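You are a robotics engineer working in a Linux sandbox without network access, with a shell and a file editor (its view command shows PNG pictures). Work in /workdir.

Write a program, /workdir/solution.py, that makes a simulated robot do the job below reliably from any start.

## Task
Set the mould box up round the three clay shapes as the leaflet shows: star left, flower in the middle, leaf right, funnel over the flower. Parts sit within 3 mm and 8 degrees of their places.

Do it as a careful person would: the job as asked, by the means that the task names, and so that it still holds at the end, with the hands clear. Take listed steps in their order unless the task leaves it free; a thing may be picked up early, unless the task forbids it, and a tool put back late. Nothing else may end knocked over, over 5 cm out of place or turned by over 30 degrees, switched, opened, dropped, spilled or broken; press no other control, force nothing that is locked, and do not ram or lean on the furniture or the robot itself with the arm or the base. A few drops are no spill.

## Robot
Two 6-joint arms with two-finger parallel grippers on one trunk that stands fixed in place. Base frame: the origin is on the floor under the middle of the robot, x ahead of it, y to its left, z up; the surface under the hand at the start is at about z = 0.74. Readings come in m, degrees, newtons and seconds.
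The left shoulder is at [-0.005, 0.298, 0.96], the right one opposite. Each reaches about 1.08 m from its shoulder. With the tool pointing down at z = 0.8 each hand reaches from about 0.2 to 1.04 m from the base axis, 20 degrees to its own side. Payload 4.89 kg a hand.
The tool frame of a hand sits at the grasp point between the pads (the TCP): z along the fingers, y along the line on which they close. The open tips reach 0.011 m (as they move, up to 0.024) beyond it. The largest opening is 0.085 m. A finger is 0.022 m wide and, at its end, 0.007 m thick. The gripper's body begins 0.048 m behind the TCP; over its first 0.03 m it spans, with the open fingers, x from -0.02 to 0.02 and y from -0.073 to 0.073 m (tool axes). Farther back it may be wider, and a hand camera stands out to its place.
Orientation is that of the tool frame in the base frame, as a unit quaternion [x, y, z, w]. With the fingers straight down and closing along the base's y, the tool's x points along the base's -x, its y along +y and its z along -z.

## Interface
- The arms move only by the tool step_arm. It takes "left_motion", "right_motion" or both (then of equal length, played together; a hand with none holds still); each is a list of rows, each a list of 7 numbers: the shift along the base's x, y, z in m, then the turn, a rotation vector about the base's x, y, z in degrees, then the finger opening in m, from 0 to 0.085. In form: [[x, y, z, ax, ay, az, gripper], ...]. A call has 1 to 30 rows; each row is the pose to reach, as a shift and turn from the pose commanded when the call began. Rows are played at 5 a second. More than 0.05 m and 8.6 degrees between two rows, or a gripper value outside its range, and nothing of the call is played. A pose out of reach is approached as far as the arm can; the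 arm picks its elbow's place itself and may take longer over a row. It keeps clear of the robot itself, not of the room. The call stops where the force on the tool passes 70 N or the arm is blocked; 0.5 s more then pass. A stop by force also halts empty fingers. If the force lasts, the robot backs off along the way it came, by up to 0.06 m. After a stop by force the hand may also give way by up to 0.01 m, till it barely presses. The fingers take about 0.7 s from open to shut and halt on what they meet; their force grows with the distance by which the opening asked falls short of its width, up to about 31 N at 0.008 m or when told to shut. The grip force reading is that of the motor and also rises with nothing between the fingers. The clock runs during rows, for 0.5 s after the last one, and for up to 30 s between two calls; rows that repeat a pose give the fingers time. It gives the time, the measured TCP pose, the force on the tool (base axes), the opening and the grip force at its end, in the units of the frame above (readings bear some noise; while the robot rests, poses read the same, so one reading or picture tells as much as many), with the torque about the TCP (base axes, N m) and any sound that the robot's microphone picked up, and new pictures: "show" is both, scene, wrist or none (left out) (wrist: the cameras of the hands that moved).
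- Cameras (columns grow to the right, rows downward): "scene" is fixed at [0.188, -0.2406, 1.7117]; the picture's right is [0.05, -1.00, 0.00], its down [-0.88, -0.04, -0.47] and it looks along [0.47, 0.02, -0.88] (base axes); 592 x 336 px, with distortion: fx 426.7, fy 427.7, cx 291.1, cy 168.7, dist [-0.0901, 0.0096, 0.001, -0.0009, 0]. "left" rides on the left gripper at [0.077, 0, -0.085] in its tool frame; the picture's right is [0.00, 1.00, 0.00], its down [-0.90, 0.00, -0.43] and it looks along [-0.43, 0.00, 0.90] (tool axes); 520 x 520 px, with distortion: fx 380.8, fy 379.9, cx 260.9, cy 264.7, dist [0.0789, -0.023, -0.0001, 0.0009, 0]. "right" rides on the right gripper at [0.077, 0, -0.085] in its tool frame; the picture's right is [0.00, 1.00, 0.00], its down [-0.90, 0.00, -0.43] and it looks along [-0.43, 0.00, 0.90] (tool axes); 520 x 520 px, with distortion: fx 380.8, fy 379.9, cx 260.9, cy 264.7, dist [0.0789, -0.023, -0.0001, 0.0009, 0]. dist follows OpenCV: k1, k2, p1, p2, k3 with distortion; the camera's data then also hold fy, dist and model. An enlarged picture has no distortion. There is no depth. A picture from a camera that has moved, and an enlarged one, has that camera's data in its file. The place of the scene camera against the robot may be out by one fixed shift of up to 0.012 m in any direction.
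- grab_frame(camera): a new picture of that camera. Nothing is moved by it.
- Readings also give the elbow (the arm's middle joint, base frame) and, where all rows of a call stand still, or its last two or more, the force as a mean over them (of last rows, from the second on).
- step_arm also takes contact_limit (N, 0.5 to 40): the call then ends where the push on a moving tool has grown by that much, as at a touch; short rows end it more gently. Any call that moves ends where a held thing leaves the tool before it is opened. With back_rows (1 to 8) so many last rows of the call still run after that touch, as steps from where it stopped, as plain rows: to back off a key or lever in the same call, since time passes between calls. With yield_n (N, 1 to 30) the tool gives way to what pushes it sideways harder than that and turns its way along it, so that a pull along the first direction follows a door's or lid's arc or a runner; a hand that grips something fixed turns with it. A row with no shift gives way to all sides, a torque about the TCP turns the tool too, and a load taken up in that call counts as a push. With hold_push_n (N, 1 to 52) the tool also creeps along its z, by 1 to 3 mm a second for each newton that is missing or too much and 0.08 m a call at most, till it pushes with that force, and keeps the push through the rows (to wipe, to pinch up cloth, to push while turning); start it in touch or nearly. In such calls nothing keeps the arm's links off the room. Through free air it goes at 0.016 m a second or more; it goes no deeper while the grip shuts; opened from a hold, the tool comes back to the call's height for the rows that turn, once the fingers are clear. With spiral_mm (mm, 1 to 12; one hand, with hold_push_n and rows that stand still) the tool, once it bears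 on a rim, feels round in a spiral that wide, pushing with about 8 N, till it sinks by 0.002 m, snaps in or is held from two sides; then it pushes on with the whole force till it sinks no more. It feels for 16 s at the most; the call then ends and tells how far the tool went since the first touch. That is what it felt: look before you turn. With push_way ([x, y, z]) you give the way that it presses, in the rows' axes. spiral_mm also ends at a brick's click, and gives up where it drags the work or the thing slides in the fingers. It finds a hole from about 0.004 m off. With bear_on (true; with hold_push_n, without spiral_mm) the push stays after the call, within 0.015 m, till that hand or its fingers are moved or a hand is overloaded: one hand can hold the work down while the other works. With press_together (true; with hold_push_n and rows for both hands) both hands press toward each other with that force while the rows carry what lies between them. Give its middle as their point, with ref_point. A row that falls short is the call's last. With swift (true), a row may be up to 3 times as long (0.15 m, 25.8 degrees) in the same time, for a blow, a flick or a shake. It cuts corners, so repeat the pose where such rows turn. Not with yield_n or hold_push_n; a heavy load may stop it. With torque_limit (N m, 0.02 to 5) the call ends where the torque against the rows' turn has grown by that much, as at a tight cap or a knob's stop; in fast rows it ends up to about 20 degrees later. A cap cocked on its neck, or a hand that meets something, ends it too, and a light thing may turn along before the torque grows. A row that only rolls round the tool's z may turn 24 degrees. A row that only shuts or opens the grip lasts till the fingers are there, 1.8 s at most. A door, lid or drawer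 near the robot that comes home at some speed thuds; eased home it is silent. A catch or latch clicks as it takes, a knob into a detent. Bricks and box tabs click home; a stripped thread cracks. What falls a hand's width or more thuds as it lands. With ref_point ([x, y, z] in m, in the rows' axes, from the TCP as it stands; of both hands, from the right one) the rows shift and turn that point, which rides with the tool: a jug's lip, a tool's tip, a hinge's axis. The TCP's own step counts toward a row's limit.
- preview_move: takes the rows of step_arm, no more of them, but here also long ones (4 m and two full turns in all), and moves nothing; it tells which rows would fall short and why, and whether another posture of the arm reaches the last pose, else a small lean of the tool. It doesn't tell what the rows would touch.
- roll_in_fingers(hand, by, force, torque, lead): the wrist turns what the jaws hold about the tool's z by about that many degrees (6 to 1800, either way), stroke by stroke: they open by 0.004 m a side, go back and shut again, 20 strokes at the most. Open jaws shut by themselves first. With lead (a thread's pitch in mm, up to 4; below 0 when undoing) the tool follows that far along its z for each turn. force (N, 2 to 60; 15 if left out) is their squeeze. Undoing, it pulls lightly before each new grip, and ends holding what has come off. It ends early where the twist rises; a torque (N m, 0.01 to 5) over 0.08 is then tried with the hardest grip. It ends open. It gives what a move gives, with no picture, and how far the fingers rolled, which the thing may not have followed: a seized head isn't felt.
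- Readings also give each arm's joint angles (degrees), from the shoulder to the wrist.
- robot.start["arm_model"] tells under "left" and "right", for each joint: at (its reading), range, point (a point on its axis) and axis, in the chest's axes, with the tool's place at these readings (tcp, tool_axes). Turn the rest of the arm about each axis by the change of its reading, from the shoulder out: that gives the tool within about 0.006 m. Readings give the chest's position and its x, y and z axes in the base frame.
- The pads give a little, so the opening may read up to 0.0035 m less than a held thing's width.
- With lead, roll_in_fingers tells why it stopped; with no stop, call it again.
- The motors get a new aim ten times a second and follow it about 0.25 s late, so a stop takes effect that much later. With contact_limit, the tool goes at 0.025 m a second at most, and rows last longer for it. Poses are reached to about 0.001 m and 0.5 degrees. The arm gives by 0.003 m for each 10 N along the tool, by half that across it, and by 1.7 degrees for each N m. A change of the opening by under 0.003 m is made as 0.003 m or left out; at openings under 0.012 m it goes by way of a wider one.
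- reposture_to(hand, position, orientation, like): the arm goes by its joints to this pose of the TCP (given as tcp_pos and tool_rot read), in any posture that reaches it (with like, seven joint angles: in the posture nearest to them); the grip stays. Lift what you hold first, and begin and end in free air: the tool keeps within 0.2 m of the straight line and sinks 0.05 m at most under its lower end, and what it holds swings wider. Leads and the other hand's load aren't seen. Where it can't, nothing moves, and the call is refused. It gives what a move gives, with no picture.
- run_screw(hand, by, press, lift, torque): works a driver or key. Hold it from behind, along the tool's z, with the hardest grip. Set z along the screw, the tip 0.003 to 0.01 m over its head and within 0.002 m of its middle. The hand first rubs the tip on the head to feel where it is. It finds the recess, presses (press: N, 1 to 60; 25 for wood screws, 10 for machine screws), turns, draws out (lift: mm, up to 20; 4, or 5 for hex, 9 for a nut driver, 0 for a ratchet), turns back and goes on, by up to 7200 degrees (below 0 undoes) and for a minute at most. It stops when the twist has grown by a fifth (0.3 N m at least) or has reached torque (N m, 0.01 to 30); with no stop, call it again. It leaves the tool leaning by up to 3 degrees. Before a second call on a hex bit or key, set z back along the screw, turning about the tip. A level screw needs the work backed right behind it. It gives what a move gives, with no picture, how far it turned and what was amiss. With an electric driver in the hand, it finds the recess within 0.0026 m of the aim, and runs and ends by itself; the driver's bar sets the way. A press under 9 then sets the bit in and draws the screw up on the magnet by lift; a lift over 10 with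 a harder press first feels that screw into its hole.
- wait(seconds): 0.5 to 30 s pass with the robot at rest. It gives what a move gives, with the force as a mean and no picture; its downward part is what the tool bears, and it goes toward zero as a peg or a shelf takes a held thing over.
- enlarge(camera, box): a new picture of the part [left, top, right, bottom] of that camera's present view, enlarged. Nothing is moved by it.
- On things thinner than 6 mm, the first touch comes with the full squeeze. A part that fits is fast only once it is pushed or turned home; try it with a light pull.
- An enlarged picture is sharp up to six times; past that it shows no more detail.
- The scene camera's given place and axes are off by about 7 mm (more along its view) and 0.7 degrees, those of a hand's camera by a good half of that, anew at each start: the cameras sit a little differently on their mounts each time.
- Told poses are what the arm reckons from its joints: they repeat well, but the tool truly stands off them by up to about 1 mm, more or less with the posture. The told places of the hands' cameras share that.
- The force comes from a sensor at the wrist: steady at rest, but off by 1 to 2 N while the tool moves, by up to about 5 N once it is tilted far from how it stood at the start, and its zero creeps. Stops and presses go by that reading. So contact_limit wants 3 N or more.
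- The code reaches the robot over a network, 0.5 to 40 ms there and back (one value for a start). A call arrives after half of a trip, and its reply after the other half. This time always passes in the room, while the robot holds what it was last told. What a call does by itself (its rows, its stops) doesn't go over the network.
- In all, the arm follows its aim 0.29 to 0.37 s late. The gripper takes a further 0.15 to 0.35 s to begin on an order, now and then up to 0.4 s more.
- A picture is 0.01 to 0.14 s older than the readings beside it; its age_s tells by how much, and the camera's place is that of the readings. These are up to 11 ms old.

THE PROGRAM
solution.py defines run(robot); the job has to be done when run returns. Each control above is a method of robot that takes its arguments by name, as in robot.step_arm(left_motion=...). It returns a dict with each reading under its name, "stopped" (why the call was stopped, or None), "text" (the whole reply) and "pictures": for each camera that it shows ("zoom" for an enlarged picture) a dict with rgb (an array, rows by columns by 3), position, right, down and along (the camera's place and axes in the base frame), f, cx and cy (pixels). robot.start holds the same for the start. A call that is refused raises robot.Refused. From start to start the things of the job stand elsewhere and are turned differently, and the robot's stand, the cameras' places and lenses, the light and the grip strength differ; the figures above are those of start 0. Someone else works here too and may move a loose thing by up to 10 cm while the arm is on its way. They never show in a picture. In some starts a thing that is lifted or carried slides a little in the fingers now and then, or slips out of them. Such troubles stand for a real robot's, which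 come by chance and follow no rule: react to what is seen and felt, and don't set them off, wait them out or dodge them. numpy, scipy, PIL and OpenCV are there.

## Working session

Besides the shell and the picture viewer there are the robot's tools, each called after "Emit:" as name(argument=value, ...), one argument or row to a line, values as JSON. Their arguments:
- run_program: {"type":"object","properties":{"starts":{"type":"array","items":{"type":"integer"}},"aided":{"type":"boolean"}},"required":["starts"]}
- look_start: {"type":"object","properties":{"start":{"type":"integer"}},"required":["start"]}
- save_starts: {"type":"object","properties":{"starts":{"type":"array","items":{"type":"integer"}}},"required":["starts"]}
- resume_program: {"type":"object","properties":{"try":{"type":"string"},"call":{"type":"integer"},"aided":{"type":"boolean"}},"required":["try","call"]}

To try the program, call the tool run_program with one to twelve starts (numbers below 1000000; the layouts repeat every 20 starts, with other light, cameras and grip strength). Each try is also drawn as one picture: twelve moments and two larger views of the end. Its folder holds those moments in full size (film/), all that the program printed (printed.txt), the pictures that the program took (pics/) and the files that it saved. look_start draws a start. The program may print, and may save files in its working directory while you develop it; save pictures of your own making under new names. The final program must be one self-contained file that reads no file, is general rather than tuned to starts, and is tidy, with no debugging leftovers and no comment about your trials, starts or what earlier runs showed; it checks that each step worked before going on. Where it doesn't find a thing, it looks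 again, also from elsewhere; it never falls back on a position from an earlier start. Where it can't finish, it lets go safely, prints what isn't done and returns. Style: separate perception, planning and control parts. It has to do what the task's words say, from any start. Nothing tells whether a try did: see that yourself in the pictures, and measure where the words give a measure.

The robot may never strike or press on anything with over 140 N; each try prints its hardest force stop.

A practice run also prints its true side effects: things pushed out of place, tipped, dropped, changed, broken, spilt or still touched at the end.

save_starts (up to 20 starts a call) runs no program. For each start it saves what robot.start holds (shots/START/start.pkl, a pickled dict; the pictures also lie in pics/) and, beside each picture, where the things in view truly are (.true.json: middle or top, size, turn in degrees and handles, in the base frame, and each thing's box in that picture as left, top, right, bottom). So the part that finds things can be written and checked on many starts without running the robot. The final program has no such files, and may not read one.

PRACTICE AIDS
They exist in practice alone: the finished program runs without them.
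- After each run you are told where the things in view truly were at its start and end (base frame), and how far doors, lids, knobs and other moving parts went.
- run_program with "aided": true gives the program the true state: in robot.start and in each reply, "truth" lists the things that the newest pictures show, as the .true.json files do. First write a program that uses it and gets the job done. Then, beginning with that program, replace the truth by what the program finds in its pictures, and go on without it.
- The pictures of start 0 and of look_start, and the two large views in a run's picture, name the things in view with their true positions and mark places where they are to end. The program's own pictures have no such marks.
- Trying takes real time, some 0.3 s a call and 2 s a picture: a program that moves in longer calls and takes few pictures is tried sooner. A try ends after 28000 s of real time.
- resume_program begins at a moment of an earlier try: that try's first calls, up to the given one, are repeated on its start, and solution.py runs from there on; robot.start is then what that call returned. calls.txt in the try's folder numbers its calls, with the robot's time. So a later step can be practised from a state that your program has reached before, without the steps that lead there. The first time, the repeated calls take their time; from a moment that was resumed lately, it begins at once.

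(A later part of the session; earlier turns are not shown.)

```bash
cd /workdir; cat src/13_assembly.py
```

```text
# =============================================================================================
# Control: the assembly
# =============================================================================================

FEELING_OFFSETS = np.array([(0, 0), (0, 0), (1, 0), (-1, 0), (0, 1), (0, -1), (2, 0), (-2, 0)]) * 0.8 * MM
ENGAGED = 4.5 * MM
MOST_TROUBLES = 24


class Assembler(Crew):
    def assemble(self):
        """Works through the leaflet, taking stock anew after every trouble."""
        kit_found, doubtful, troubles = False, True, 0
        while True:
            try:
                if not kit_found:
                    self.find_kit(troubles)
                kit_found = True
                if doubtful:
                    self.survey()
                doubtful = False
                step = self.open_step()
                if not step:
                    return self.final_check()
                self.advance(step)
            except Trouble as trouble:
                print("Trouble:", trouble)
                doubtful, troubles = True, troubles + 1
                if troubles > MOST_TROUBLES:
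                    raise
                self.free_hands()

    def open_step(self):
        """The kinds that still have free seats in the first unfinished step of the leaflet."""
        steps = ([kind for kind in step if self.scene.free_seats(kind)] for step in LEAFLET_STEPS)
        return next(filter(None, steps), None)

    def advance(self, kinds):
        """Takes a close look at the next loose part of these kinds, or mounts it if it has had one.
        What has fallen on the mould comes before all else. All shapes get their look first, since
        that which the others would hinder most goes first."""
        scene = self.scene
        parts = sorted((part for part in scene.parts if part.kind in kinds and part.seat is None),
                       key=lambda part: (not scene.is_near_seat(part), part.tries, part.middle[0]))
        if scene.strays():
            parts = [max(scene.strays(), key=lambda part: part.middle[2])]
        if not parts:
            raise Trouble("not found: " + ", ".join(kind.name for kind in kinds))
        parts = parts if kinds[0] in SHAPES else parts[:1]
        for part in parts:
            if not part.measured:
                return self.measure(self.nearer_hand(part.middle), part)

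        def hindrance(part):
            others = [(kind.solid, scene.base @ kind.places[0]) for kind in kinds if kind is not part.kind]
            transfer = TransferPlanner(scene, part, self.hands, others).with_one_hand(HANDOVER_COST + 8)
            return -(part.tries // 2), transfer.cost if transfer else np.inf, part.kind is LEAF

        part = max(parts, key=hindrance) if len(parts) > 1 else parts[0]
        part.tries, part.measured = part.tries + 1, False
        transfer = TransferPlanner(scene, part, self.hands).cheapest() if part.kind in kinds else None
        return self.mount(part, transfer) if transfer else self.lift_out(part)

    def mount(self, part, transfer):
        self.pick(transfer.picker, part, transfer.pick_grip)
        if transfer.meeting is not None:
            self.hand_over(part, transfer)
        self.insert(transfer.placer, part, transfer)
        self.confirm(transfer.placer, part, transfer)
        print(f"The {part.kind.name} is in place.")

    def lift_out(self, part):
        """Picks up in any way a part that cannot go straight to its seat, so that it gets put down where
        there is more room. If it is out of reach, it gets pushed into the open, or what hems it in on
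        the mould comes off first."""
        scene = self.scene
        pick = TransferPlanner(scene, part, self.hands, makeshift=True).any_pick()
        if pick:
            self.pick(pick[0], part, pick[1])
            raise Trouble(f"the {part.kind.name} has to be put aside for now")
        if scene.settle(part, 1.6):
            return
        push, blocker = plan_shove(scene, part, self.hands), scene.blocker_of(part)
        if push and not (blocker and part.tries >= 4):
            self.shove(*push)
        elif blocker and part.tries >= 3:
            blocker.seat, blocker.tries, blocker.measured = None, 0, False
            self.lift_out(blocker)
        raise Trouble(f"the fingers find no room round the {part.kind.name}")

    def shove(self, hand, start, end):
        hand.open(0)
        self.travel(hand, backed_off(start, HOVER))
        if not hand.creep(start, 2 * MM):
            hand.creep(end, 3 * MM)
            hand.move(between(hand.aim, start, 0.1))
        hand.move(backed_off(hand.aim, HOVER), stride=0.01)

    def sight(self, hand, part, slack, hiders=()):
        """The part's fit in one enlarged picture from where the hand is."""
        picture = hand.look(part.middle, part.kind.solid.radius + 0.012)
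        return fit_nearby(part.kind, part.pose, picture, slack, self.scene.hiders(part) + list(hiders))

    def take(self, hand, part, grip, slack, hiders=()):
        """Comes to the part, makes sure of its pose, and shuts the fingers on it."""
        hand.open(grip.width + grip.room)
        self.travel(hand, backed_off(part.pose @ grip.tool, HOVER))
        fit = self.sight(hand, part, slack, hiders)
        shift, angle = pose_gap(part.kind, fit.pose, part.pose)
        moved = shift > 3 * MM + 3 * slack[0] or angle > 8 + 3 * np.degrees(slack[3])
        if moved or fit.support < (LEAST_SUPPORT - 0.1) * fit.in_sight:
            raise Trouble(f"the {part.kind.name} is no longer where it was")
        part.pose = fit.pose
        tool = part.pose @ grip.tool
        try:
            if hand.creep(backed_off(tool, 12 * MM), 4 * MM) or hand.creep(tool, 2 * MM):
                raise Trouble(f"the {hand.side} hand met something on its way to the {part.kind.name}")
            if part.kind in WALLS and grip.width > 0.02 and not self.other(hand).load:
                grip = self.deepen(hand, part, grip)
            hand.shut_on(part, grip)
        except Trouble:
            hand.move(backed_off(hand.aim, HOVER), stride=0.01)
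            raise

    @staticmethod
    def deepen(hand, part, grip):
        """Feels for what a flat part lies on; returns the grip whose shut fingertips just clear that."""
        tool = part.pose @ grip.tool
        hand.creep(backed_off(tool, -6 * MM), 1 * MM)
        spare = (inverse(tool) @ hand.pose)[2, 3] - (tip_reach(grip.width) - tip_reach(hand.opening)) - 0.6 * MM
        grip = replace(grip, tool=backed_off(grip.tool, -max(spare, 0)))
        hand.move(part.pose @ grip.tool)
        return grip

    def pick(self, hand, part, grip):
        self.take(hand, part, grip, np.r_[[0.7 * MM] * 3, np.radians([0.7] * 3)])
        hand.move(shifted(hand.aim, 0.02 * UP), stride=5 * MM)

    def hand_over(self, part, transfer):
        giver, taker = transfer.picker, transfer.placer
        self.travel(giver, transfer.meeting @ inverse(giver.held))
        self.measure_load(giver)
        part.pose = giver.pose @ giver.held
        hiders = [(gripper_at(giver.opening), giver.pose)]
        taker.open(transfer.place_grip.width + PICK_ROOM)
        self.travel(taker, backed_off(part.pose @ transfer.place_grip.tool, 3 * HOVER))
        try:
            self.take(taker, part, transfer.place_grip, np.r_[[1.5 * MM] * 3, np.radians([3] * 3)], hiders)
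        except Trouble:
            taker.move(backed_off(taker.aim, 2 * HOVER), stride=0.012)
            raise
        giver.open(giver.width + PICK_ROOM)
        giver.move(backed_off(giver.aim, 3 * HOVER), stride=0.012)

    def measure_load(self, hand):
        """Finds how the part lies between the fingers, also where it has slid."""
        part = hand.load
        part.pose = hand.pose @ hand.held
        picture = hand.look(part.middle, part.kind.solid.radius + 0.008)
        fit = fit_in_hand(part.kind, part.pose, picture, self.scene.hiders(part))
        if fit.support < (LEAST_SUPPORT + 0.1) * fit.in_sight:
            raise Trouble(f"the {part.kind.name} does not lie in the fingers as it was taken")
        part.pose, hand.held = fit.pose, inverse(hand.pose) @ fit.pose

    def measure_seat(self, hand, target):
        """Looks at the base past the held part; returns the pose that the part has to come to."""
        part, scene = hand.load, self.scene
        part.pose = hand.pose @ hand.held
        pictures = [hand.look((scene.base @ target)[:3, 3], 0.1)]
        if not self.refit_base(pictures, BASE_DRIFT, 6 * MM):
            raise Trouble("the base is no longer where it was")
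        goal = scene.base @ target
        if part.kind in (SHORT_WALL, CLIP, BRIDGE):
            goal = shifted(goal, seat_shift(scene, goal, pictures))
        tool, obstacles = goal @ inverse(hand.held), self.obstacles(hand)
        collides = obstacles.gap(gripper_at(hand.opening), tool, 1 * MM) < -1.5 * MM
        if collides or reach_cost(hand, obstacles, tool) == np.inf:
            raise Trouble(f"the {part.kind.name} has shifted in the fingers too far to be set in")
        return goal

    def insert(self, hand, part, transfer):
        """Lowers the part into its seat by touch, feeling round it where it lands on the rim."""
        def tool_at(height, offset=np.zeros(3)):
            return shifted(goal, UP * height + offset) @ inverse(hand.held)

        entry = part.kind.entry
        goal = self.scene.base @ transfer.target
        self.travel(hand, tool_at(entry + HOVER))
        self.measure_load(hand)
        goal = self.measure_seat(hand, transfer.target)
        hand.move(tool_at(entry + 16 * MM))
        height = entry
        for ahead, aside in FEELING_OFFSETS:
            hand.creep(tool_at(height + 7 * MM), 3 * MM, 2 * TOUCH)
            self.measure_load(hand)
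            goal = self.measure_seat(hand, transfer.target)
            facing_way = unit((hand.pose @ hand.camera.mount)[:3, 2] * (1, 1, 0))
            offset = ahead * facing_way + aside * np.cross(UP, facing_way)
            hand.creep(tool_at(height + 2.5 * MM, offset), 1.5 * MM)
            hand.creep(tool_at(0, offset), 1.2 * MM)
            height = min((hand.pose @ hand.held)[2, 3] - goal[2, 3], entry)
            if height < min(entry, GROOVE_DEPTH * MM) - ENGAGED:
                break
            hand.move(shifted(hand.aim, 11 * MM * UP), stride=4 * MM)
        else:
            raise Trouble(f"the {part.kind.name} does not go into its place")
        hand.open(hand.width + RELEASE_ROOM)
        part.pose = goal
        hand.move(backed_off(hand.aim, HOVER), stride=8 * MM)

    def confirm(self, hand, part, transfer):
        """Checks that the part sits in its seat, from close by if the first look leaves doubt."""
        scene, kind = self.scene, part.kind
        self.refit_base([hand.look(part.middle, 0.1)], BASE_DRIFT, 4 * MM)
        part.pose = scene.base @ transfer.target
        fit = self.sight(hand, part, np.r_[0.7 * MM, 0.7 * MM, 4 * MM, np.radians([4, 4, 4])])
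        if fit.support > LEAST_SUPPORT * fit.in_sight and scene.sits(kind, fit.pose, transfer.seat):
            scene.settle(part)
        else:
            self.measure(hand, part)
        if part.seat is None:
            shift, angle = scene.seat_error(kind, part.pose, transfer.seat)
            raise Trouble(f"the {kind.name} sits {shift / MM:.1f} mm and {angle:.0f} degrees off its place")

    def final_check(self):
        """Looks at the finished mould from all round, to see that every part still sits."""
        pictures = self.mould_pictures()
        self.refit_base(pictures, LEVEL, 4 * MM)
        recheck_parts(self.scene, pictures)
        if self.open_step():
            raise Trouble("out of place again: " + ", ".join(self.undone()))

    def put_down(self, hand):
        """Sets the held part down by touch where there is room round it."""
        part, tool = hand.load, plan_put_down(self.scene, hand)
        if tool is None:
            raise Trouble(f"there is no spot to put the {part.kind.name} down on")
        self.travel(hand, shifted(tool, 0.03 * UP))
        hand.creep(shifted(tool, -8 * MM * UP), 1.5 * MM)
        part.pose = hand.pose @ hand.held
        hand.open(hand.width + PICK_ROOM)
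        hand.move(backed_off(hand.aim, HOVER), stride=0.01)

    def free_hands(self):
        """Puts down whatever is still held, forgets what has fallen, and takes both hands out of the way."""
        for hand in sorted(self.hands, key=lambda hand: bool(hand.load)):
            try:
                if hand.load and not hand.has_lost_load():
                    self.put_down(hand)
            except Trouble as trouble:
                print("Trouble:", trouble)
            if hand.load:
                self.scene.parts.remove(hand.load)
                hand.open(hand.opening + PICK_ROOM)
            try:
                self.park(hand)
            except Trouble as trouble:
                print("Trouble:", trouble)
                outward = spin("z", hand.heading_to(hand.aim[:3, 3]))[:, 0]
                hand.creep(shifted(hand.aim, 0.05 * outward + 0.06 * UP), 5 * MM, 2 * TOUCH)

    def undone(self):
        counts = {kind: len(self.scene.free_seats(kind) if self.scene else kind.places) for kind in KINDS}
        return [f"{count} x {kind.name}" for kind, count in counts.items() if count]


def run(robot):
    assembler = Assembler(robot)
    try:
        assembler.assemble()
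    except (Trouble, robot.Refused) as trouble:
        print("Giving up:", trouble)
        assembler.free_hands()
    undone = assembler.undone()
    print("Not in place: " + ", ".join(undone) if undone else "The mould box is set up.")
```

```bash
cd /workdir; cat src/10_grips.py
```

```text
# =============================================================================================
# Planning: grips, and passing a part from hand to hand
# =============================================================================================

PICK_ROOM, RELEASE_ROOM, TIGHT_ROOM = 9 * MM, 7 * MM, 4.5 * MM  # how much wider than the part the fingers open
HOVER = 40 * MM
LEAST_GAP, EASY_GAP = 1.2 * MM, 4 * MM
STEEPEST_TOOL = 62
HANDOVER_COST = 5.0
SHOVE_RUN_UP = 16 * MM


@dataclass(eq=False)
class Grip:
    tool: np.ndarray    # the tool's pose in the part's frame
    width: float
    cost: float
    room: float = PICK_ROOM
    site: Site = None


@dataclass
class Transfer:
    """How a part gets into its seat; with two hands they meet with the part in the meeting pose."""
    cost: float
    picker: "Hand"
    pick_grip: Grip
    placer: "Hand"
    place_grip: Grip
    seat: int
    target: np.ndarray  # the part's pose in the base's frame
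    meeting: np.ndarray = None


def pad_cover(across, along):
    """The share of a patch's points that lie well inside the pad; along is measured back from its tip."""
    inside = 5 * MM - np.hypot(np.maximum(np.abs(across) - 6 * MM, 0), np.maximum(5 * MM - along, 0))
    return np.mean(np.clip(inside / (3 * MM), 0, 1) * (along < 30 * MM), axis=-1)


@functools.lru_cache(maxsize=None)
def grips_of(kind):
    """Grips all round each of the part's sites, cheaper the better the pads cover it."""
    depths, offsets = (np.ravel(grid)[:, None] * MM
                       for grid in np.meshgrid([0.5, 2, 3.5, 5, 7, 9], [0, -3, 3, -6, 6, -8.5, 8.5]))
    grips = []
    for site, angle in itertools.product(kind.sites, range(0, 360, 15)):
        middle = np.vstack(site.patches).mean(0)
        z = spin(site.axis, angle) @ (-UP if abs(site.axis[2]) < 0.5 else np.eye(3)[0])
        x = np.cross(site.axis, z)
        cover = np.min([pad_cover((points - middle) @ x - offsets, depths - (points - middle) @ z)
                        for points in site.patches], axis=0)
        costs = site.cost + 3 * (1 - cover) ** 2 + 0.5 * (1 - cover) + (40 * np.abs(offsets) + 5 * depths)[:, 0]
        for k, side in itertools.product(np.flatnonzero(cover > 0.33), (1, -1)):
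            origin = middle + x * offsets[k] + z * (depths[k] - tip_reach(site.width))
            tool = rigid(np.stack([side * x, side * site.axis, z], 1), origin)
            grips.append(Grip(tool, site.width, costs[k], site=site))
    return grips


def makeshift_grips(part):
    """Grips across the part just as it lies, good only for lifting it out of a tight spot."""
    solid, grips = part.kind.solid, []
    reach = np.linspace(-1, 1, 11) * (2 * MM + 0.85 * solid.radius)
    most_level = min(part.pose[:3, :3].T, key=lambda axis: abs(axis[2]))
    headings = np.degrees(np.arctan2(most_level[1], most_level[0])) + np.arange(0, 180, 11.25)
    for heading, lean, roll in itertools.product(headings, (0, 20, -20, 40, -40), (0, 8, -8, 15, -15)):
        axes = part.pose[:3, :3].T @ spin("z", heading) @ spin("y", lean) @ spin("x", roll) @ TOOL_DOWN
        x, y, z = ((solid.points - solid.centre) @ axes).T
        for offset, depth in itertools.product(reach, z.min() + np.array([4, 7, 9, 11, 14, 18]) * MM):
            between_pads = (np.abs(x - offset) < PAD_HALF_WIDTH) & (z < depth)
            if between_pads.sum() < 10:
                continue
            low, high = y[between_pads].min(), y[between_pads].max()
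            touched = [np.c_[x, z][between_pads & (np.abs(y - face) < 0.4 * MM)] for face in (low, high)]
            skew = np.linalg.norm(np.maximum(np.max([points.min(0) for points in touched], axis=0)
                                             - np.min([points.max(0) for points in touched], axis=0), 0))
            cover = min(pad_cover(points[:, 0] - offset, depth - points[:, 1]) for points in touched)
            width = high - low
            if 4 * MM < width < WIDEST - PICK_ROOM and skew < 0.2 * width and cover > 0.3:
                origin = solid.centre + axes @ [offset, (low + high) / 2, depth - tip_reach(width)]
                cost = 3 + 3 * (1 - cover) + 10 * skew / width + 30 * abs(offset)
                grips += [Grip(rigid(axes * (side, side, 1), origin), width, cost + extra, room)
                          for side in (1, -1) for room, extra in ((PICK_ROOM, 0), (TIGHT_ROOM, 2))]
    return grips


@functools.lru_cache(maxsize=None)
def outer_corners(opening):
    """The corners of the fingers and the camera that are the first to meet something."""
    half, tip = opening / 2 / MM, tip_reach(opening) / MM
    corners = [(x, half + y, tip - z) for x, y, z in ((6, 0, 0), (6, 7, 0), (11, 0, 5), (11, 7, 5), (7.5, 13.5, 5.5),
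                                                      (11, 7, 15), (14, 32, 36))]
    corners = [(x * a, y * b, z) for x, y, z in corners for a in (1, -1) for b in (1, -1)]
    return np.array(corners + [(107, 21, -78), (107, -21, -78)]) * MM


def rough_costs(grips, poses, obstacles, room):
    """What each grip costs for leaning the tool when the part is in the poses, which differ only in
    place and heading; infinite where a corner of the gripper meets an obstacle in all of them."""
    tools = np.array([grip.tool for grip in grips])
    axes = poses[0][2, :3] @ tools[:, :3, :3]
    tilt = np.degrees(np.arccos(np.clip(-axes[:, 2], -1, 1)))
    costs = (tilt / 32) ** 2 + tilt / 60 + 4 * axes[:, 1] ** 2
    left = np.flatnonzero(tilt < STEEPEST_TOOL)
    corners = np.array([outer_corners(round(grip.width + min(room, grip.room), 4)) for grip in grips])
    corners = corners @ tools[:, :3, :3].transpose(0, 2, 1) + tools[:, None, :3, 3]
    clear = np.zeros(len(grips), bool)
    for pose in poses:
        clear[left] = obstacles.point_gaps(apply(pose, corners[left]), EASY_GAP).min(1) >= LEAST_GAP
        left = left[~clear[left]]
    return np.where(clear, costs, np.inf)


def gap_cost(obstacles, stages):
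    """What the tightest of the (opening, tool pose) stages costs; infinite if it is too tight."""
    gap = EASY_GAP
    for opening, tool in stages:
        gap = min(gap, obstacles.gap(gripper_at(opening), tool, EASY_GAP))
        if gap < LEAST_GAP:
            return np.inf
    return 1.5 * ((EASY_GAP - gap) / (EASY_GAP - LEAST_GAP)) ** 2


def approach(tool, opening):
    return [(opening, backed_off(tool, share * HOVER)) for share in (0, 0.3, 0.65, 1)]


@functools.lru_cache(maxsize=20000)
def fits_round(kind, grip):
    """Whether the gripper comes in and shuts without meeting the part anywhere but at the pads."""
    part = Obstacles([(kind.solid, np.eye(4))])
    return (part.gap(gripper_at(grip.width + 2.5 * MM), grip.tool, 1 * MM) > 0.6 * MM
            and gap_cost(part, approach(grip.tool, grip.width + grip.room)) < np.inf)


def reach_cost(hand, obstacles, tool):
    """What it costs the arm to work at that pose; infinite if it cannot come and go there."""
    joints = obstacles.joints_for(hand.kinematics, tool)
    if joints is None or any(obstacles.joints_for(hand.kinematics, pose, joints) is None
                             for pose in (backed_off(tool, HOVER), shifted(tool, 0.09 * UP))):
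        return np.inf
    camera_ahead = tool[:3, 0] @ spin("z", hand.heading_to(tool[:3, 3]))[:, 0]
    return 0.1 * (1 + camera_ahead) + (max(0, 60 - joints[2]) / 50) ** 2 + (max(0, abs(joints[4] - 90) - 40) / 40) ** 2


class TransferPlanner:
    """Finds the cheapest way to bring a part from where it lies into one of the free seats."""

    def __init__(self, scene, part, hands, also=(), makeshift=False):
        self.part, self.kind, self.hands, self.base = part, part.kind, hands, scene.base
        self.round_pick = Obstacles(scene.solids(part), tight=makeshift)
        self.round_seat = Obstacles(scene.solids(part) + list(also))
        self.targets = [(seat, self.kind.places[seat] @ flat_pose(0, 0, 0, turn))
                        for seat in scene.free_seats(self.kind)[:1 if self.kind in WALLS else None]
                        for turn in self.kind.turns[::4 if len(self.kind.turns) > 2 else 1]]
        self.grips = grips_of(self.kind) + (makeshift_grips(part) if makeshift else [])
        self.grip_costs = np.array([grip.cost for grip in self.grips])
        self.pick_tilts = rough_costs(self.grips, [part.pose], self.round_pick, PICK_ROOM)
        self.place_tilts = rough_costs(self.grips, [scene.base @ target for _, target in self.targets],
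                                       self.round_seat, RELEASE_ROOM)

    def picks(self, grip):
        """The cost for each hand that can pick the part up with the grip."""
        tool = self.part.pose @ grip.tool
        stages = [(grip.width, shifted(tool, UP * rise)) for rise in (0, 0.015)]
        cost = gap_cost(self.round_pick, approach(tool, grip.width + grip.room) + stages)
        if cost == np.inf or not fits_round(self.kind, grip):
            return {}
        costs = {hand: cost + reach_cost(hand, self.round_pick, tool) for hand in self.hands}
        return {hand: cost for hand, cost in costs.items() if cost < np.inf}

    def places(self, grip, hands):
        """The (cost, seat, target) of the best placing for each of the hands that has one."""
        best = {}
        for seat, target in self.targets:
            tool = self.base @ target @ grip.tool
            stages = [(grip.width, shifted(tool, UP * rise)) for rise in (0, 0.012, 0.03)]
            gaps = gap_cost(self.round_seat, stages + approach(tool, grip.width + RELEASE_ROOM))
            for hand in hands if gaps < np.inf and fits_round(self.kind, grip) else ():
                cost = gaps + reach_cost(hand, self.round_seat, tool)
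                if cost < best.get(hand, (np.inf,))[0]:
                    best[hand] = cost, seat, target
            hands = [hand for hand in hands if best.get(hand, (np.inf,))[0] > 0.2]
            if not hands:
                break
        return best

    def with_one_hand(self, most):
        bounds, best = self.grip_costs + self.pick_tilts + self.place_tilts, None
        for k in np.argsort(bounds)[:900]:
            if bounds[k] > (best.cost - 0.4 if best else most):
                break
            grip = self.grips[k]
            picks = {hand: cost for hand, cost in self.picks(grip).items() if not best or bounds[k] + cost < best.cost}
            for hand, (cost, seat, target) in (self.places(grip, picks) if picks else {}).items():
                if bounds[k] + picks[hand] + cost < (best.cost if best else most):
                    best = Transfer(bounds[k] + picks[hand] + cost, hand, grip, hand, grip, seat, target)
        return best

    def shortlist(self, tilts, options_of):
        """The cheapest workable grips, a few of each site and direction, with what options_of gives for them."""
        bounds, found, alike = self.grip_costs + tilts, [], collections.Counter()
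        for k in np.argsort(bounds)[:min(3000, np.isfinite(bounds).sum())]:
            grip = self.grips[k]
            direction = (grip.site, *grip.tool[:3, 1:3].round(2).ravel())
            wanted = len(found) < 90 and alike[grip.width] < 60 and alike[grip.site] < 24 and alike[direction] < 3
            options = wanted and options_of(grip)
            if options:
                alike.update([grip.width, grip.site, direction])
                found.append((bounds[k], grip, options))
        return found

    def with_two_hands(self):
        firsts = self.shortlist(self.pick_tilts, self.picks)
        seconds = self.shortlist(self.place_tilts, lambda grip: self.places(grip, self.hands))
        transfers = [Transfer(HANDOVER_COST + first + picks[giver] + second + places[taker][0],
                              giver, given, taker, taken, *places[taker][1:])
                     for (first, given, picks), (second, taken, places) in itertools.product(firsts, seconds)
                     for giver, taker in itertools.product(picks, places)
                     if giver is not taker and given.tool[:3, 2] @ taken.tool[:3, 2] < 0.3]
        fitting = (transfer for transfer in sorted(transfers, key=lambda transfer: transfer.cost)
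                   if grips_go_together(transfer.pick_grip, transfer.place_grip))
        for transfer in itertools.islice(fitting, 12):
            transfer.meeting = plan_meeting(transfer, self.round_pick, self.base[2, 3] + 0.2)
            if transfer.meeting is not None:
                return transfer
        return None

    def any_pick(self):
        """The best hand and grip to pick the part up with and to right it about the closing line; or None."""
        unrighting = 4 * np.abs([grip.tool[2, 1] for grip in self.grips])
        options = self.shortlist(self.pick_tilts + unrighting, self.picks)
        picks = [(bound + cost, hand, grip) for bound, grip, costs in options for hand, cost in costs.items()]
        return min(picks, key=lambda pick: pick[0])[1:] if picks else None

    def cheapest(self):
        """The best transfer, or None."""
        direct = self.with_one_hand(HANDOVER_COST + 8)
        if direct and direct.cost < HANDOVER_COST + 2:
            return direct
        return min(filter(None, (direct, self.with_two_hands())), key=lambda transfer: transfer.cost, default=None)


def grips_go_together(given, taken):
    """Whether one hand can take hold, and the other let go and leave, without the two touching."""
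    return all(gap_cost(Obstacles([(gripper_at(still.width), still.tool)]),
                        [(moving.width, moving.tool)] + approach(moving.tool, moving.width + PICK_ROOM)) < 0.6
               for still, moving in ((given, taken), (taken, given)))


def plan_meeting(transfer, obstacles, height):
    """The part's pose in which both arms can hold it with ease, or None."""
    sides = ((transfer.picker, transfer.pick_grip), (transfer.placer, transfer.place_grip))
    angles = list(itertools.product(range(0, 360, 15), range(45, 181, 15), range(0, 360, 30)))
    turns = Rotation.from_euler("ZYZ", angles, degrees=True).as_matrix() @ transfer.pick_grip.tool[:3, :3].T
    costs = np.zeros(len(turns))
    for hand, grip in sides:
        tools = turns @ grip.tool[:3, :3]
        costs -= tools[:, :, 2] @ unit([0.4, -np.sign(hand.rest[1, 3]), -0.6]) + 0.25 * tools[:, 2, 0]
    best, found = (np.inf, None), 0
    for k, x in itertools.product(np.argsort(costs)[:300], (0.45, 0.55, 0.65)):
        meeting = rigid(turns[k], (x, 0, height))
        cost = costs[k]
        for hand, grip in sides:
            tool = meeting @ grip.tool
            if cost < best[0]:
                far = obstacles.joints_for(hand.kinematics, backed_off(tool, 3 * HOVER))
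                cost += np.inf if far is None else reach_cost(hand, obstacles, tool)
        if cost < best[0]:
            best = cost, meeting
        found += best[1] is not None
        if found > 120:
            break
    return best[1]


def plan_shove(scene, part, hands):
    """A hand, and the two tool poses between which its shut fingers push the part along to where it
    can be picked up; None if there is no such push."""
    solid, rest = part.kind.solid, replace(scene, parts=[other for other in scene.parts if other is not part])
    obstacles, points = Obstacles(rest.solids(), tight=True), apply(part.pose, solid.points) - part.middle
    sunk = min(obstacles.gap(solid, part.pose, 1 * MM), 0) - 1 * MM
    for length, heading in itertools.product((0.03, 0.06), yaw_of(scene.base) + np.arange(0, 360, 30)):
        frame = spin("z", heading)
        slides = np.linspace(0, length, 7)[:, None] * frame[:, 0]
        if any(obstacles.gap(solid, shifted(part.pose, slide), 1 * MM) < sunk for slide in slides):
            continue
        rear, _, bottom = (points @ frame)[np.abs(points @ frame[:, 1]) < PAD_HALF_WIDTH].min(0)
        for side, rise, hand in itertools.product((90, -90), (2 * MM, 4 * MM), hands):
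            start = rigid(spin("z", heading + side) @ TOOL_DOWN,
                          part.middle + frame @ [rear - SHOVE_RUN_UP, 0, bottom + rise + tip_reach(0)])
            end = shifted(start, slides[-1] + (SHOVE_RUN_UP - 7 * MM) * frame[:, 0])
            stages = approach(start, 0) + approach(end, 0) + [(0, between(start, end, k / 8)) for k in range(8)]
            if max(gap_cost(obstacles, stages), *(reach_cost(hand, obstacles, tool) for tool in (start, end))) < np.inf:
                moved = Part(part.kind, shifted(part.pose, slides[-1]))
                if TransferPlanner(rest, moved, hands, makeshift=True).any_pick():
                    return hand, start, end
                break
    return None


def plan_put_down(scene, hand):
    """The tool pose that sets the held part, as nearly upright as can be, on a free spot of the table; or None."""
    solid = hand.load.kind.solid
    obstacles = Obstacles(scene.solids(hand.load))
    others = Obstacles(scene.part_solids(hand.load) + scene.surroundings())
    spots = [apply(scene.board, [x, y, -BOARD_HEIGHT]) for x in (-0.23, -0.29) for y in np.arange(-0.25, 0.26, 0.05)]
    spots.sort(key=lambda spot: np.linalg.norm(spot - hand.pose[:3, 3]) + 8 * max(0, 0.44 - np.hypot(*spot[:2])))
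    attitudes = [rigid(spin("y", lean) @ spin("x", roll) @ TOOL_DOWN)
                 for lean in range(-60, 61, 5) for roll in (0, 10, -10, 20, -20)]
    attitudes.sort(key=lambda tool: tilt_of(tool @ hand.held) - 0.3 * tilt_of(tool))
    for attitude, spot, heading in itertools.product(attitudes, spots[:12], (0, 180, 90, -90)):
        tool = flat_pose(0, 0, 0, heading) @ attitude
        corners = apply(tool @ hand.held, solid.corners)
        tool = shifted(tool, spot - np.r_[corners.mean(0)[:2], corners[:, 2].min()])
        stages = approach(tool, hand.opening + PICK_ROOM) + [(hand.opening, tool)]
        if (gap_cost(obstacles, stages) < np.inf and others.gap(solid, tool @ hand.held, 0.04) >= 0.04
                and reach_cost(hand, obstacles, tool) < np.inf):
            return tool
    return None
```

```bash
cd /workdir; cat dev/r2.py; cat dev/rec.py; sed -n 140,215p runs/024_start71/log.txt | cut -c1-200
```

```text
from rec import *
import sys,time
res={}
for run,st in [('021',s) for s in (56,57,58,59,60,61,62,63,64,65)]+[('018',s) for s in (47,48,53,54,55)]:
    R=rec(run,st); hs=hands_of(R); p=[p for p in R['P'] if p.o['where'].startswith('advance/measure')][0]; sc=scene_of(p)
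    for i,q in enumerate(sc.parts):
        if q.kind in (STUD,STAR,FLOWER,LEAF) and q.middle[0]<.5:
            if q.kind is STUD: q.pose=with_level_x(q.pose)
            t=time.time(); r=TransferPlanner(sc,q,hs).cheapest()
            res[st,i]=(q.kind.name,(q.middle*1e3).round().tolist(),r and round(float(r.cost),1),r and r.picker.side[0]+r.placer.side[0],round(time.time()-t))
    del R
pickle.dump(res,open(sys.argv[1],'wb'))
from env import *
SOL={k.name:k.solid for k in KINDS}; SOL.update(base=BASE,board=BOARD,peg=PEG_SOLID)
class LazyPicture(Picture):
    def __getattr__(s,n):
        if n=='rgb': s.rgb=cv2.imdecode(s.o['jpg'],1); return s.rgb
        if n=='size': return np.array(s.rgb.shape[1::-1])
        raise AttributeError(n)
    def forget(s): s.__dict__.pop('rgb',None); s._blurred={}
def rec(run,i):
    f=sorted(glob.glob(f'/workdir/runs/{run}_start{i}/rec.pkl'))[-1]; R=pickle.load(open(f,'rb'))
    cams={s:Camera(R['start'],s) for s in('left','right')}
    for s in cams: cams[s].mount=R['mounts'][s]
    P=[]
    if 'pics' not in R:
        R['pics']=[]; g=open(f.replace('rec.pkl','pics.pkl'),'rb')
        while g.peek(1): R['pics'].append(pickle.load(g))
    for n,o in enumerate(R['pics']):
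        p=LazyPicture.__new__(LazyPicture); p.camera=cams[o['side']]; p.opening=o['opening']; p.tool=o['tool']; p.f=o['f']; p.centre=o['centre']
        p._blurred={}; p.o=o; p.n=n; P.append(p)
    R['P']=P; R['cams']=cams; R['log']=open(f.replace('rec.pkl','log.txt')).read(); return R
def scene_of(p):
    s=p.o['scene']; sc=Scene(s['board'].copy(),s['base'].copy(),[Solid([q.reshape(3,-1,3) for q in h],10*MM) for h in s.get('clutter',[])])
    sc.parts=[Part(KN[n],q.copy(),seat) for n,q,seat in s['parts']]; return sc
def show_fits(R,ks,out='a.png',size=330,cols=4,crop=True):
    ims=[];lab=[]
    for k in ks:
        n,pics,p0,p1=R['fits'][k]
        for j in pics[:4]:
            p=R['P'][j]; c=apply(p1,SOL[n].centre); h=int(max(40,(SOL[n].radius+.012)/p.pixel_size(c))); u=p.project(c)
            if crop and h<200:
                p.rgb; q=Picture.__new__(Picture); q.__dict__.update(p.__dict__); z=size/(2*h); M=np.array([[z,0,-z*(u[0]-h)],[0,z,-z*(u[1]-h)]])
                q.rgb=cv2.warpAffine(p.rgb,M,(size,size),flags=cv2.INTER_CUBIC); q.f=p.f*z; q.centre=(p.centre-(u-h))*z; q.size=np.array([size,size]); q._blurred={}
                ims.append(overlay(q,[(SOL[n],p1)],scale=.8))
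            else: ims.append(overlay(p,[(SOL[n],p1)]))
            lab.append(f'fit{k} {n} p{j}')
    return ims,lab
class FakeRobot:
    def __init__(s,start): s.start=start
def hands_of(R):
    hs=[Hand(FakeRobot(R['start']),s) for s in('left','right')]
    for h in hs: h.camera=R['cams'][h.side]
    return hs
[334s cpu54]    fit 102 base pics [53] sup 0.94/1.00 n413 d [ 0.   0.  -0.1] [0.  0.  0.1]
[334s cpu54]    fit 103 base pics [53] sup 0.94/1.00 n413 d [ 0.   0.  -0.1] [0.  0.  0.1]
[337s cpu54]   creep  err [-0.81 -0.54  0.27] 0.37 F [-0.4  1.  -0.3] call 145
[337s cpu54]    fit 104 leaf pics [54] sup 0.76/1.00 n130 d [-0.6 -0.1 -0.9] [-0.3 -1.7 -1.4]
[337s cpu54]    fit 105 leaf pics [54] sup 0.75/1.00 n116 d [-0.1 -0.2 -1.7] [-1.  -3.4 -1.5]
[337s cpu54]    fit 106 leaf pics [54] sup 0.85/1.00 n144 d [0.1 0.1 0.6] [ 0.5 -0.4 -2. ]
[337s cpu54]    fit 107 leaf pics [54] sup 0.77/1.00 n106 d [-0.1  0.1  1.3] [ 1.1 -0.9 -1.7]
[337s cpu54]    fit 108 leaf pics [54] sup 0.85/1.00 n144 d [ 0.8  0.1 -0.7] [ 0.6 -8.5 -2.1]
[337s cpu54]    fit 109 leaf pics [54] sup 0.78/1.00 n102 d [-1.4 -0.2  2.5] [-0.2  5.3 -1.4]
[337s cpu54]    fit 110 leaf pics [54] sup 0.82/1.00 n131 d [-2.1 -0.   0.1] [-0.2 23.3 -1.6]
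[337s cpu54]    fit 111 base pics [55] sup 0.92/1.00 n387 d [-0.2 -0.   0.2] [0.  0.  0.1]
[337s cpu54]    fit 112 base pics [55] sup 0.92/1.00 n387 d [-0.2 -0.   0.2] [0.  0.  0.1]
[339s cpu54]   creep  err [1.17 0.45 0.46] 0.44 F [-0.8  0.3 -0.5] call 148
[342s cpu54]   creep  err [0.07 0.15 0.76] 0.40 F [-0.1  0.3  2.1] call 149
[346s cpu54] done insert call 151
[346s cpu54]    fit 113 base pics [56] sup 0.91/1.00 n459 d [ 0.1 -0.2 -0.2] [ 0.   0.  -0.2]
[346s cpu54]    fit 114 base pics [56] sup 0.91/1.00 n459 d [ 0.1 -0.2 -0.2] [ 0.   0.  -0.2]
[346s cpu54]    fit 115 leaf pics [57] sup 0.85/1.00 n142 d [-0.2  0.   0.9] [0. 0. 0.]
[346s cpu54]    fit 116 leaf pics [57] sup 0.86/1.00 n141 d [-0.2  0.1  0.7] [0.3 0.  0.7]
[346s cpu54]    fit 117 leaf pics [57] sup 0.86/1.00 n141 d [ 0.   0.1 -0.1] [0.3 0.1 0.6]
[346s cpu54] done mount call 153
[346s cpu128] PLAN star None
[346s cpu133] ANYPICK right w 6.0 room 9 cost 0.4 tilt 0
[390s cpu133]    fit 118 star pics [58] sup 0.90/1.00 n254 d [-0.2 -0.8  1.3] [ 0.  0. -0.]
[390s cpu133]    fit 119 star pics [58] sup 0.90/1.00 n254 d [-0.2  0.2  0.3] [-0.   0.2 -0. ]
[390s cpu133]    fit 120 star pics [58] sup 0.90/1.00 n254 d [ 0.  0. -0.] [-0.   0.2 -0. ]
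[392s cpu133]   creep  err [-0.5  -0.64  0.52] 0.19 F [-0.2 -0.1  0.4] call 158
[395s cpu133]   creep  err [ 0.44 -0.03 -0.88] 0.38 F [0.3 0.  0. ] call 159
[397s cpu133]  shut 6.0 vs 6.0
[399s cpu133] TROUBLE in advance the star has to be put aside for now
[409s cpu133]   stop: stopped in row 21 (right hand): the force on the tool changed by as mu
[409s cpu133]   creep TOUCH err [ 0.43 -0.01  9.49] 0.26 F [-1.  -0.8  1.8] call 163
[413s cpu133] done put_down call 165
[461s cpu134]    fit 121 base pics [59, 60, 61, 62, 63, 64, 65, 66, 67] sup 0.66/1.00 n7802 d [ 0.  -0.5 -0.7] [ 0.  -0.  -0.2]
[461s cpu135]    fit 122 base pics [59, 60, 61, 62, 63, 64, 65, 66, 67] sup 0.67/1.00 n7802 d [-0.1 -0.5 -0.7] [ 0.   0.  -0.3]
[461s cpu135]    fit 123 long wall pics [59, 60, 61, 62] sup 0.90/1.00 n925 d [ 0.4 -0.  -0.9] [-0.2 -0.6  0.1]
[461s cpu135]    fit 124 short wall pics [67, 59, 60, 61] sup 0.71/1.00 n532 d [ 0.2 -0.1 -0.8] [-0.   0.4  0. ]
[461s cpu135]    fit 125 long wall pics [67, 59, 61, 60] sup 0.69/1.00 n952 d [ 0.   0.3 -0.7] [-0.1  0.8 -0.2]
[461s cpu135]    fit 126 short wall pics [61, 59, 60] sup 0.86/1.00 n442 d [ 0.7 -0.1 -1. ] [-0.2  0.1 -0.1]
[461s cpu135]    fit 127 stud pics [62, 60, 59, 67] sup 0.65/1.00 n384 d [ 0.7 -0.   0.3] [-2.2 -3.1  2.5]
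[461s cpu135]    fit 128 stud pics [62, 60, 59, 67] sup 0.64/1.00 n382 d [0.4 0.1 0.2] [-0.9 -0.5 -0.1]
[461s cpu135]    fit 129 stud pics [62, 60, 67, 63] sup 0.63/1.00 n352 d [1.1 0.5 0.4] [-1.2 -4.2  3.9]
[461s cpu135]    fit 130 stud pics [62, 60, 67, 63] sup 0.64/1.00 n352 d [0.4 0.5 0.3] [-0.5 -0.1 -0. ]
[461s cpu135]    fit 131 clip pics [62, 63, 66, 64] sup 0.75/1.00 n1116 d [-0.2  0.4 -0.6] [0.6 0.5 0.8]
[461s cpu135]    fit 132 clip pics [62, 65, 67, 66] sup 0.77/1.00 n989 d [-0.1  0.2  0.3] [-1.  -0.4  0. ]
[461s cpu135]    fit 133 clip pics [62, 63, 67, 66] sup 0.63/1.00 n1113 d [-0.1 -0.2  0.9] [ 0.6  1.3 -0.9]
[461s cpu135]    fit 134 clip pics [62, 65, 63, 67] sup 0.68/1.00 n1157 d [ 0.3 -0.3  0. ] [ 1.9  4.2 -0.2]
[461s cpu135]    fit 135 flower pics [66, 65, 63, 64] sup 0.72/1.00 n1025 d [-1.  -0.4 -1. ] [-0.4 -0.6  0.1]
[461s cpu135]    fit 136 bridge pics [63, 66, 64] sup 0.68/1.00 n1111 d [-0.2  0.1 -0.1] [ 0.2 -0.5  0. ]
[461s cpu135]    fit 137 leaf pics [66, 60, 63, 67] sup 0.71/1.00 n760 d [-1.   0.5  0. ] [0.3 0.1 0.6]
[461s cpu135]    fit 138 leaf pics [66, 60, 63, 67] sup 0.71/1.00 n760 d [-0.7  0.3  0. ] [ 0.  -0.5  0.1]
[461s cpu135]    fit 139 star pics [65, 64] sup 0.31/1.00 n460 d [0.2 0.1 1. ] [ 5.2  3.8 -5.4]
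[461s cpu137]    search 140 star [ 332. -226.  754.] pics [65, 64] sup 0.77/1.00 [ 326.7 -224.4  751.6] t173.9 y88.4
[461s cpu137] survey [('long wall', None, 533, 240, 780, 0), ('short wall', None, 588, 240, 780, 0), ('long wall', None, 643, 240, 780, 0), ('short wall', None, 698, 240, 780, 0), ('stud', 1, 654, 40,
[476s cpu137]    fit 141 star pics [68, 69] sup 0.94/1.00 n476 d [1.2 0.  1.5] [-5.5 -2.5 -0.2]
[476s cpu138]    search 142 star [ 327. -224.  749.] pics [68, 69] sup 0.94/1.00 [ 327.8 -224.1  753.2] t179.8 y-91.6
[476s cpu138]    fit 143 peg pics [68, 69] sup 0.87/1.00 n200 d [ 0.  -0.1  0.2] [ 0.  -0.3 -0.3]
[476s cpu138]    fit 144 peg pics [68, 69] sup 0.36/1.00 n182 d [-0.1 -0.1  0.4] [0.1 0.  2. ]
[476s cpu138]    fit 145 peg pics [68, 69] sup 0.19/1.00 n201 d [ 0.2 -0.3 -0. ] [ 0.1  0.  -1.5]
[476s cpu138] measured right star [ 327.8 -224.1  750.3] [ 327.8 -224.1  753.2] t179.8 y88.4
[485s cpu138]    fit 146 flower pics [70, 71] sup 0.86/1.00 n491 d [-0.3  0.   0. ] [-0.1 -0.1  0.3]
[485s cpu139]    search 147 flower [ 445. -248.  752.] pics [70, 71] sup 0.86/1.00 [ 445.1 -248.3  749.6] t0.3 y115.2
[485s cpu139]    fit 148 peg pics [70, 71] sup 0.03/0.04 n3 d [-0.7  0.1 -0.4] [ 0.   0.2 -0.1]
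[485s cpu139]    fit 149 peg pics [70, 71] sup 0.03/0.03 n2 d [-0.3 -0.4 -0.3] [-0.1  0.1  0.1]
[485s cpu139]    fit 150 peg pics [70, 71] sup 0.00/0.00 n0 d [0. 0. 0.] [0. 0. 0.]
[489s cpu139]    fit 151 peg pics [70, 71, 72] sup 0.14/0.34 n40 d [-0.  -0.   0.2] [-0.1  0.   0. ]
[489s cpu139]    fit 152 peg pics [70, 71, 72] sup 0.17/0.35 n41 d [ 0.2 -0.1  0.1] [-0.1  0.1  3. ]
[489s cpu139]    fit 153 peg pics [70, 71, 72] sup 0.26/0.28 n29 d [0.4 0.1 0.3] [ 0.  -0.1  0.3]
[489s cpu139] measured right flower [ 445.1 -248.3  752.5] [ 445.1 -248.3  749.6] t0.3 y175.3
[489s cpu210] PLAN star None
[489s cpu215] ANYPICK left w 6.0 room 9 cost 0.4 tilt 0
[533s cpu215]    fit 154 star pics [73] sup 0.91/1.00 n254 d [-0.2  0.6  1.9] [ 0. -0.  0.]
[533s cpu215]    fit 155 star pics [73] sup 0.91/1.00 n254 d [ 0.9  0.6 -0.1] [ 0.1 -0.3  0. ]
[533s cpu215]    fit 156 star pics [73] sup 0.91/1.00 n254 d [ 0. -0. -0.] [ 0.1 -0.3  0. ]
[536s cpu215]   creep  err [-0.17  0.15 -0.26] 0.16 F [-0.1  0.7 -0.4] call 204
[538s cpu215]   creep  err [ 0.72 -0.56 -0.16] 0.36 F [-0.1  0.9 -0.2] call 205
```

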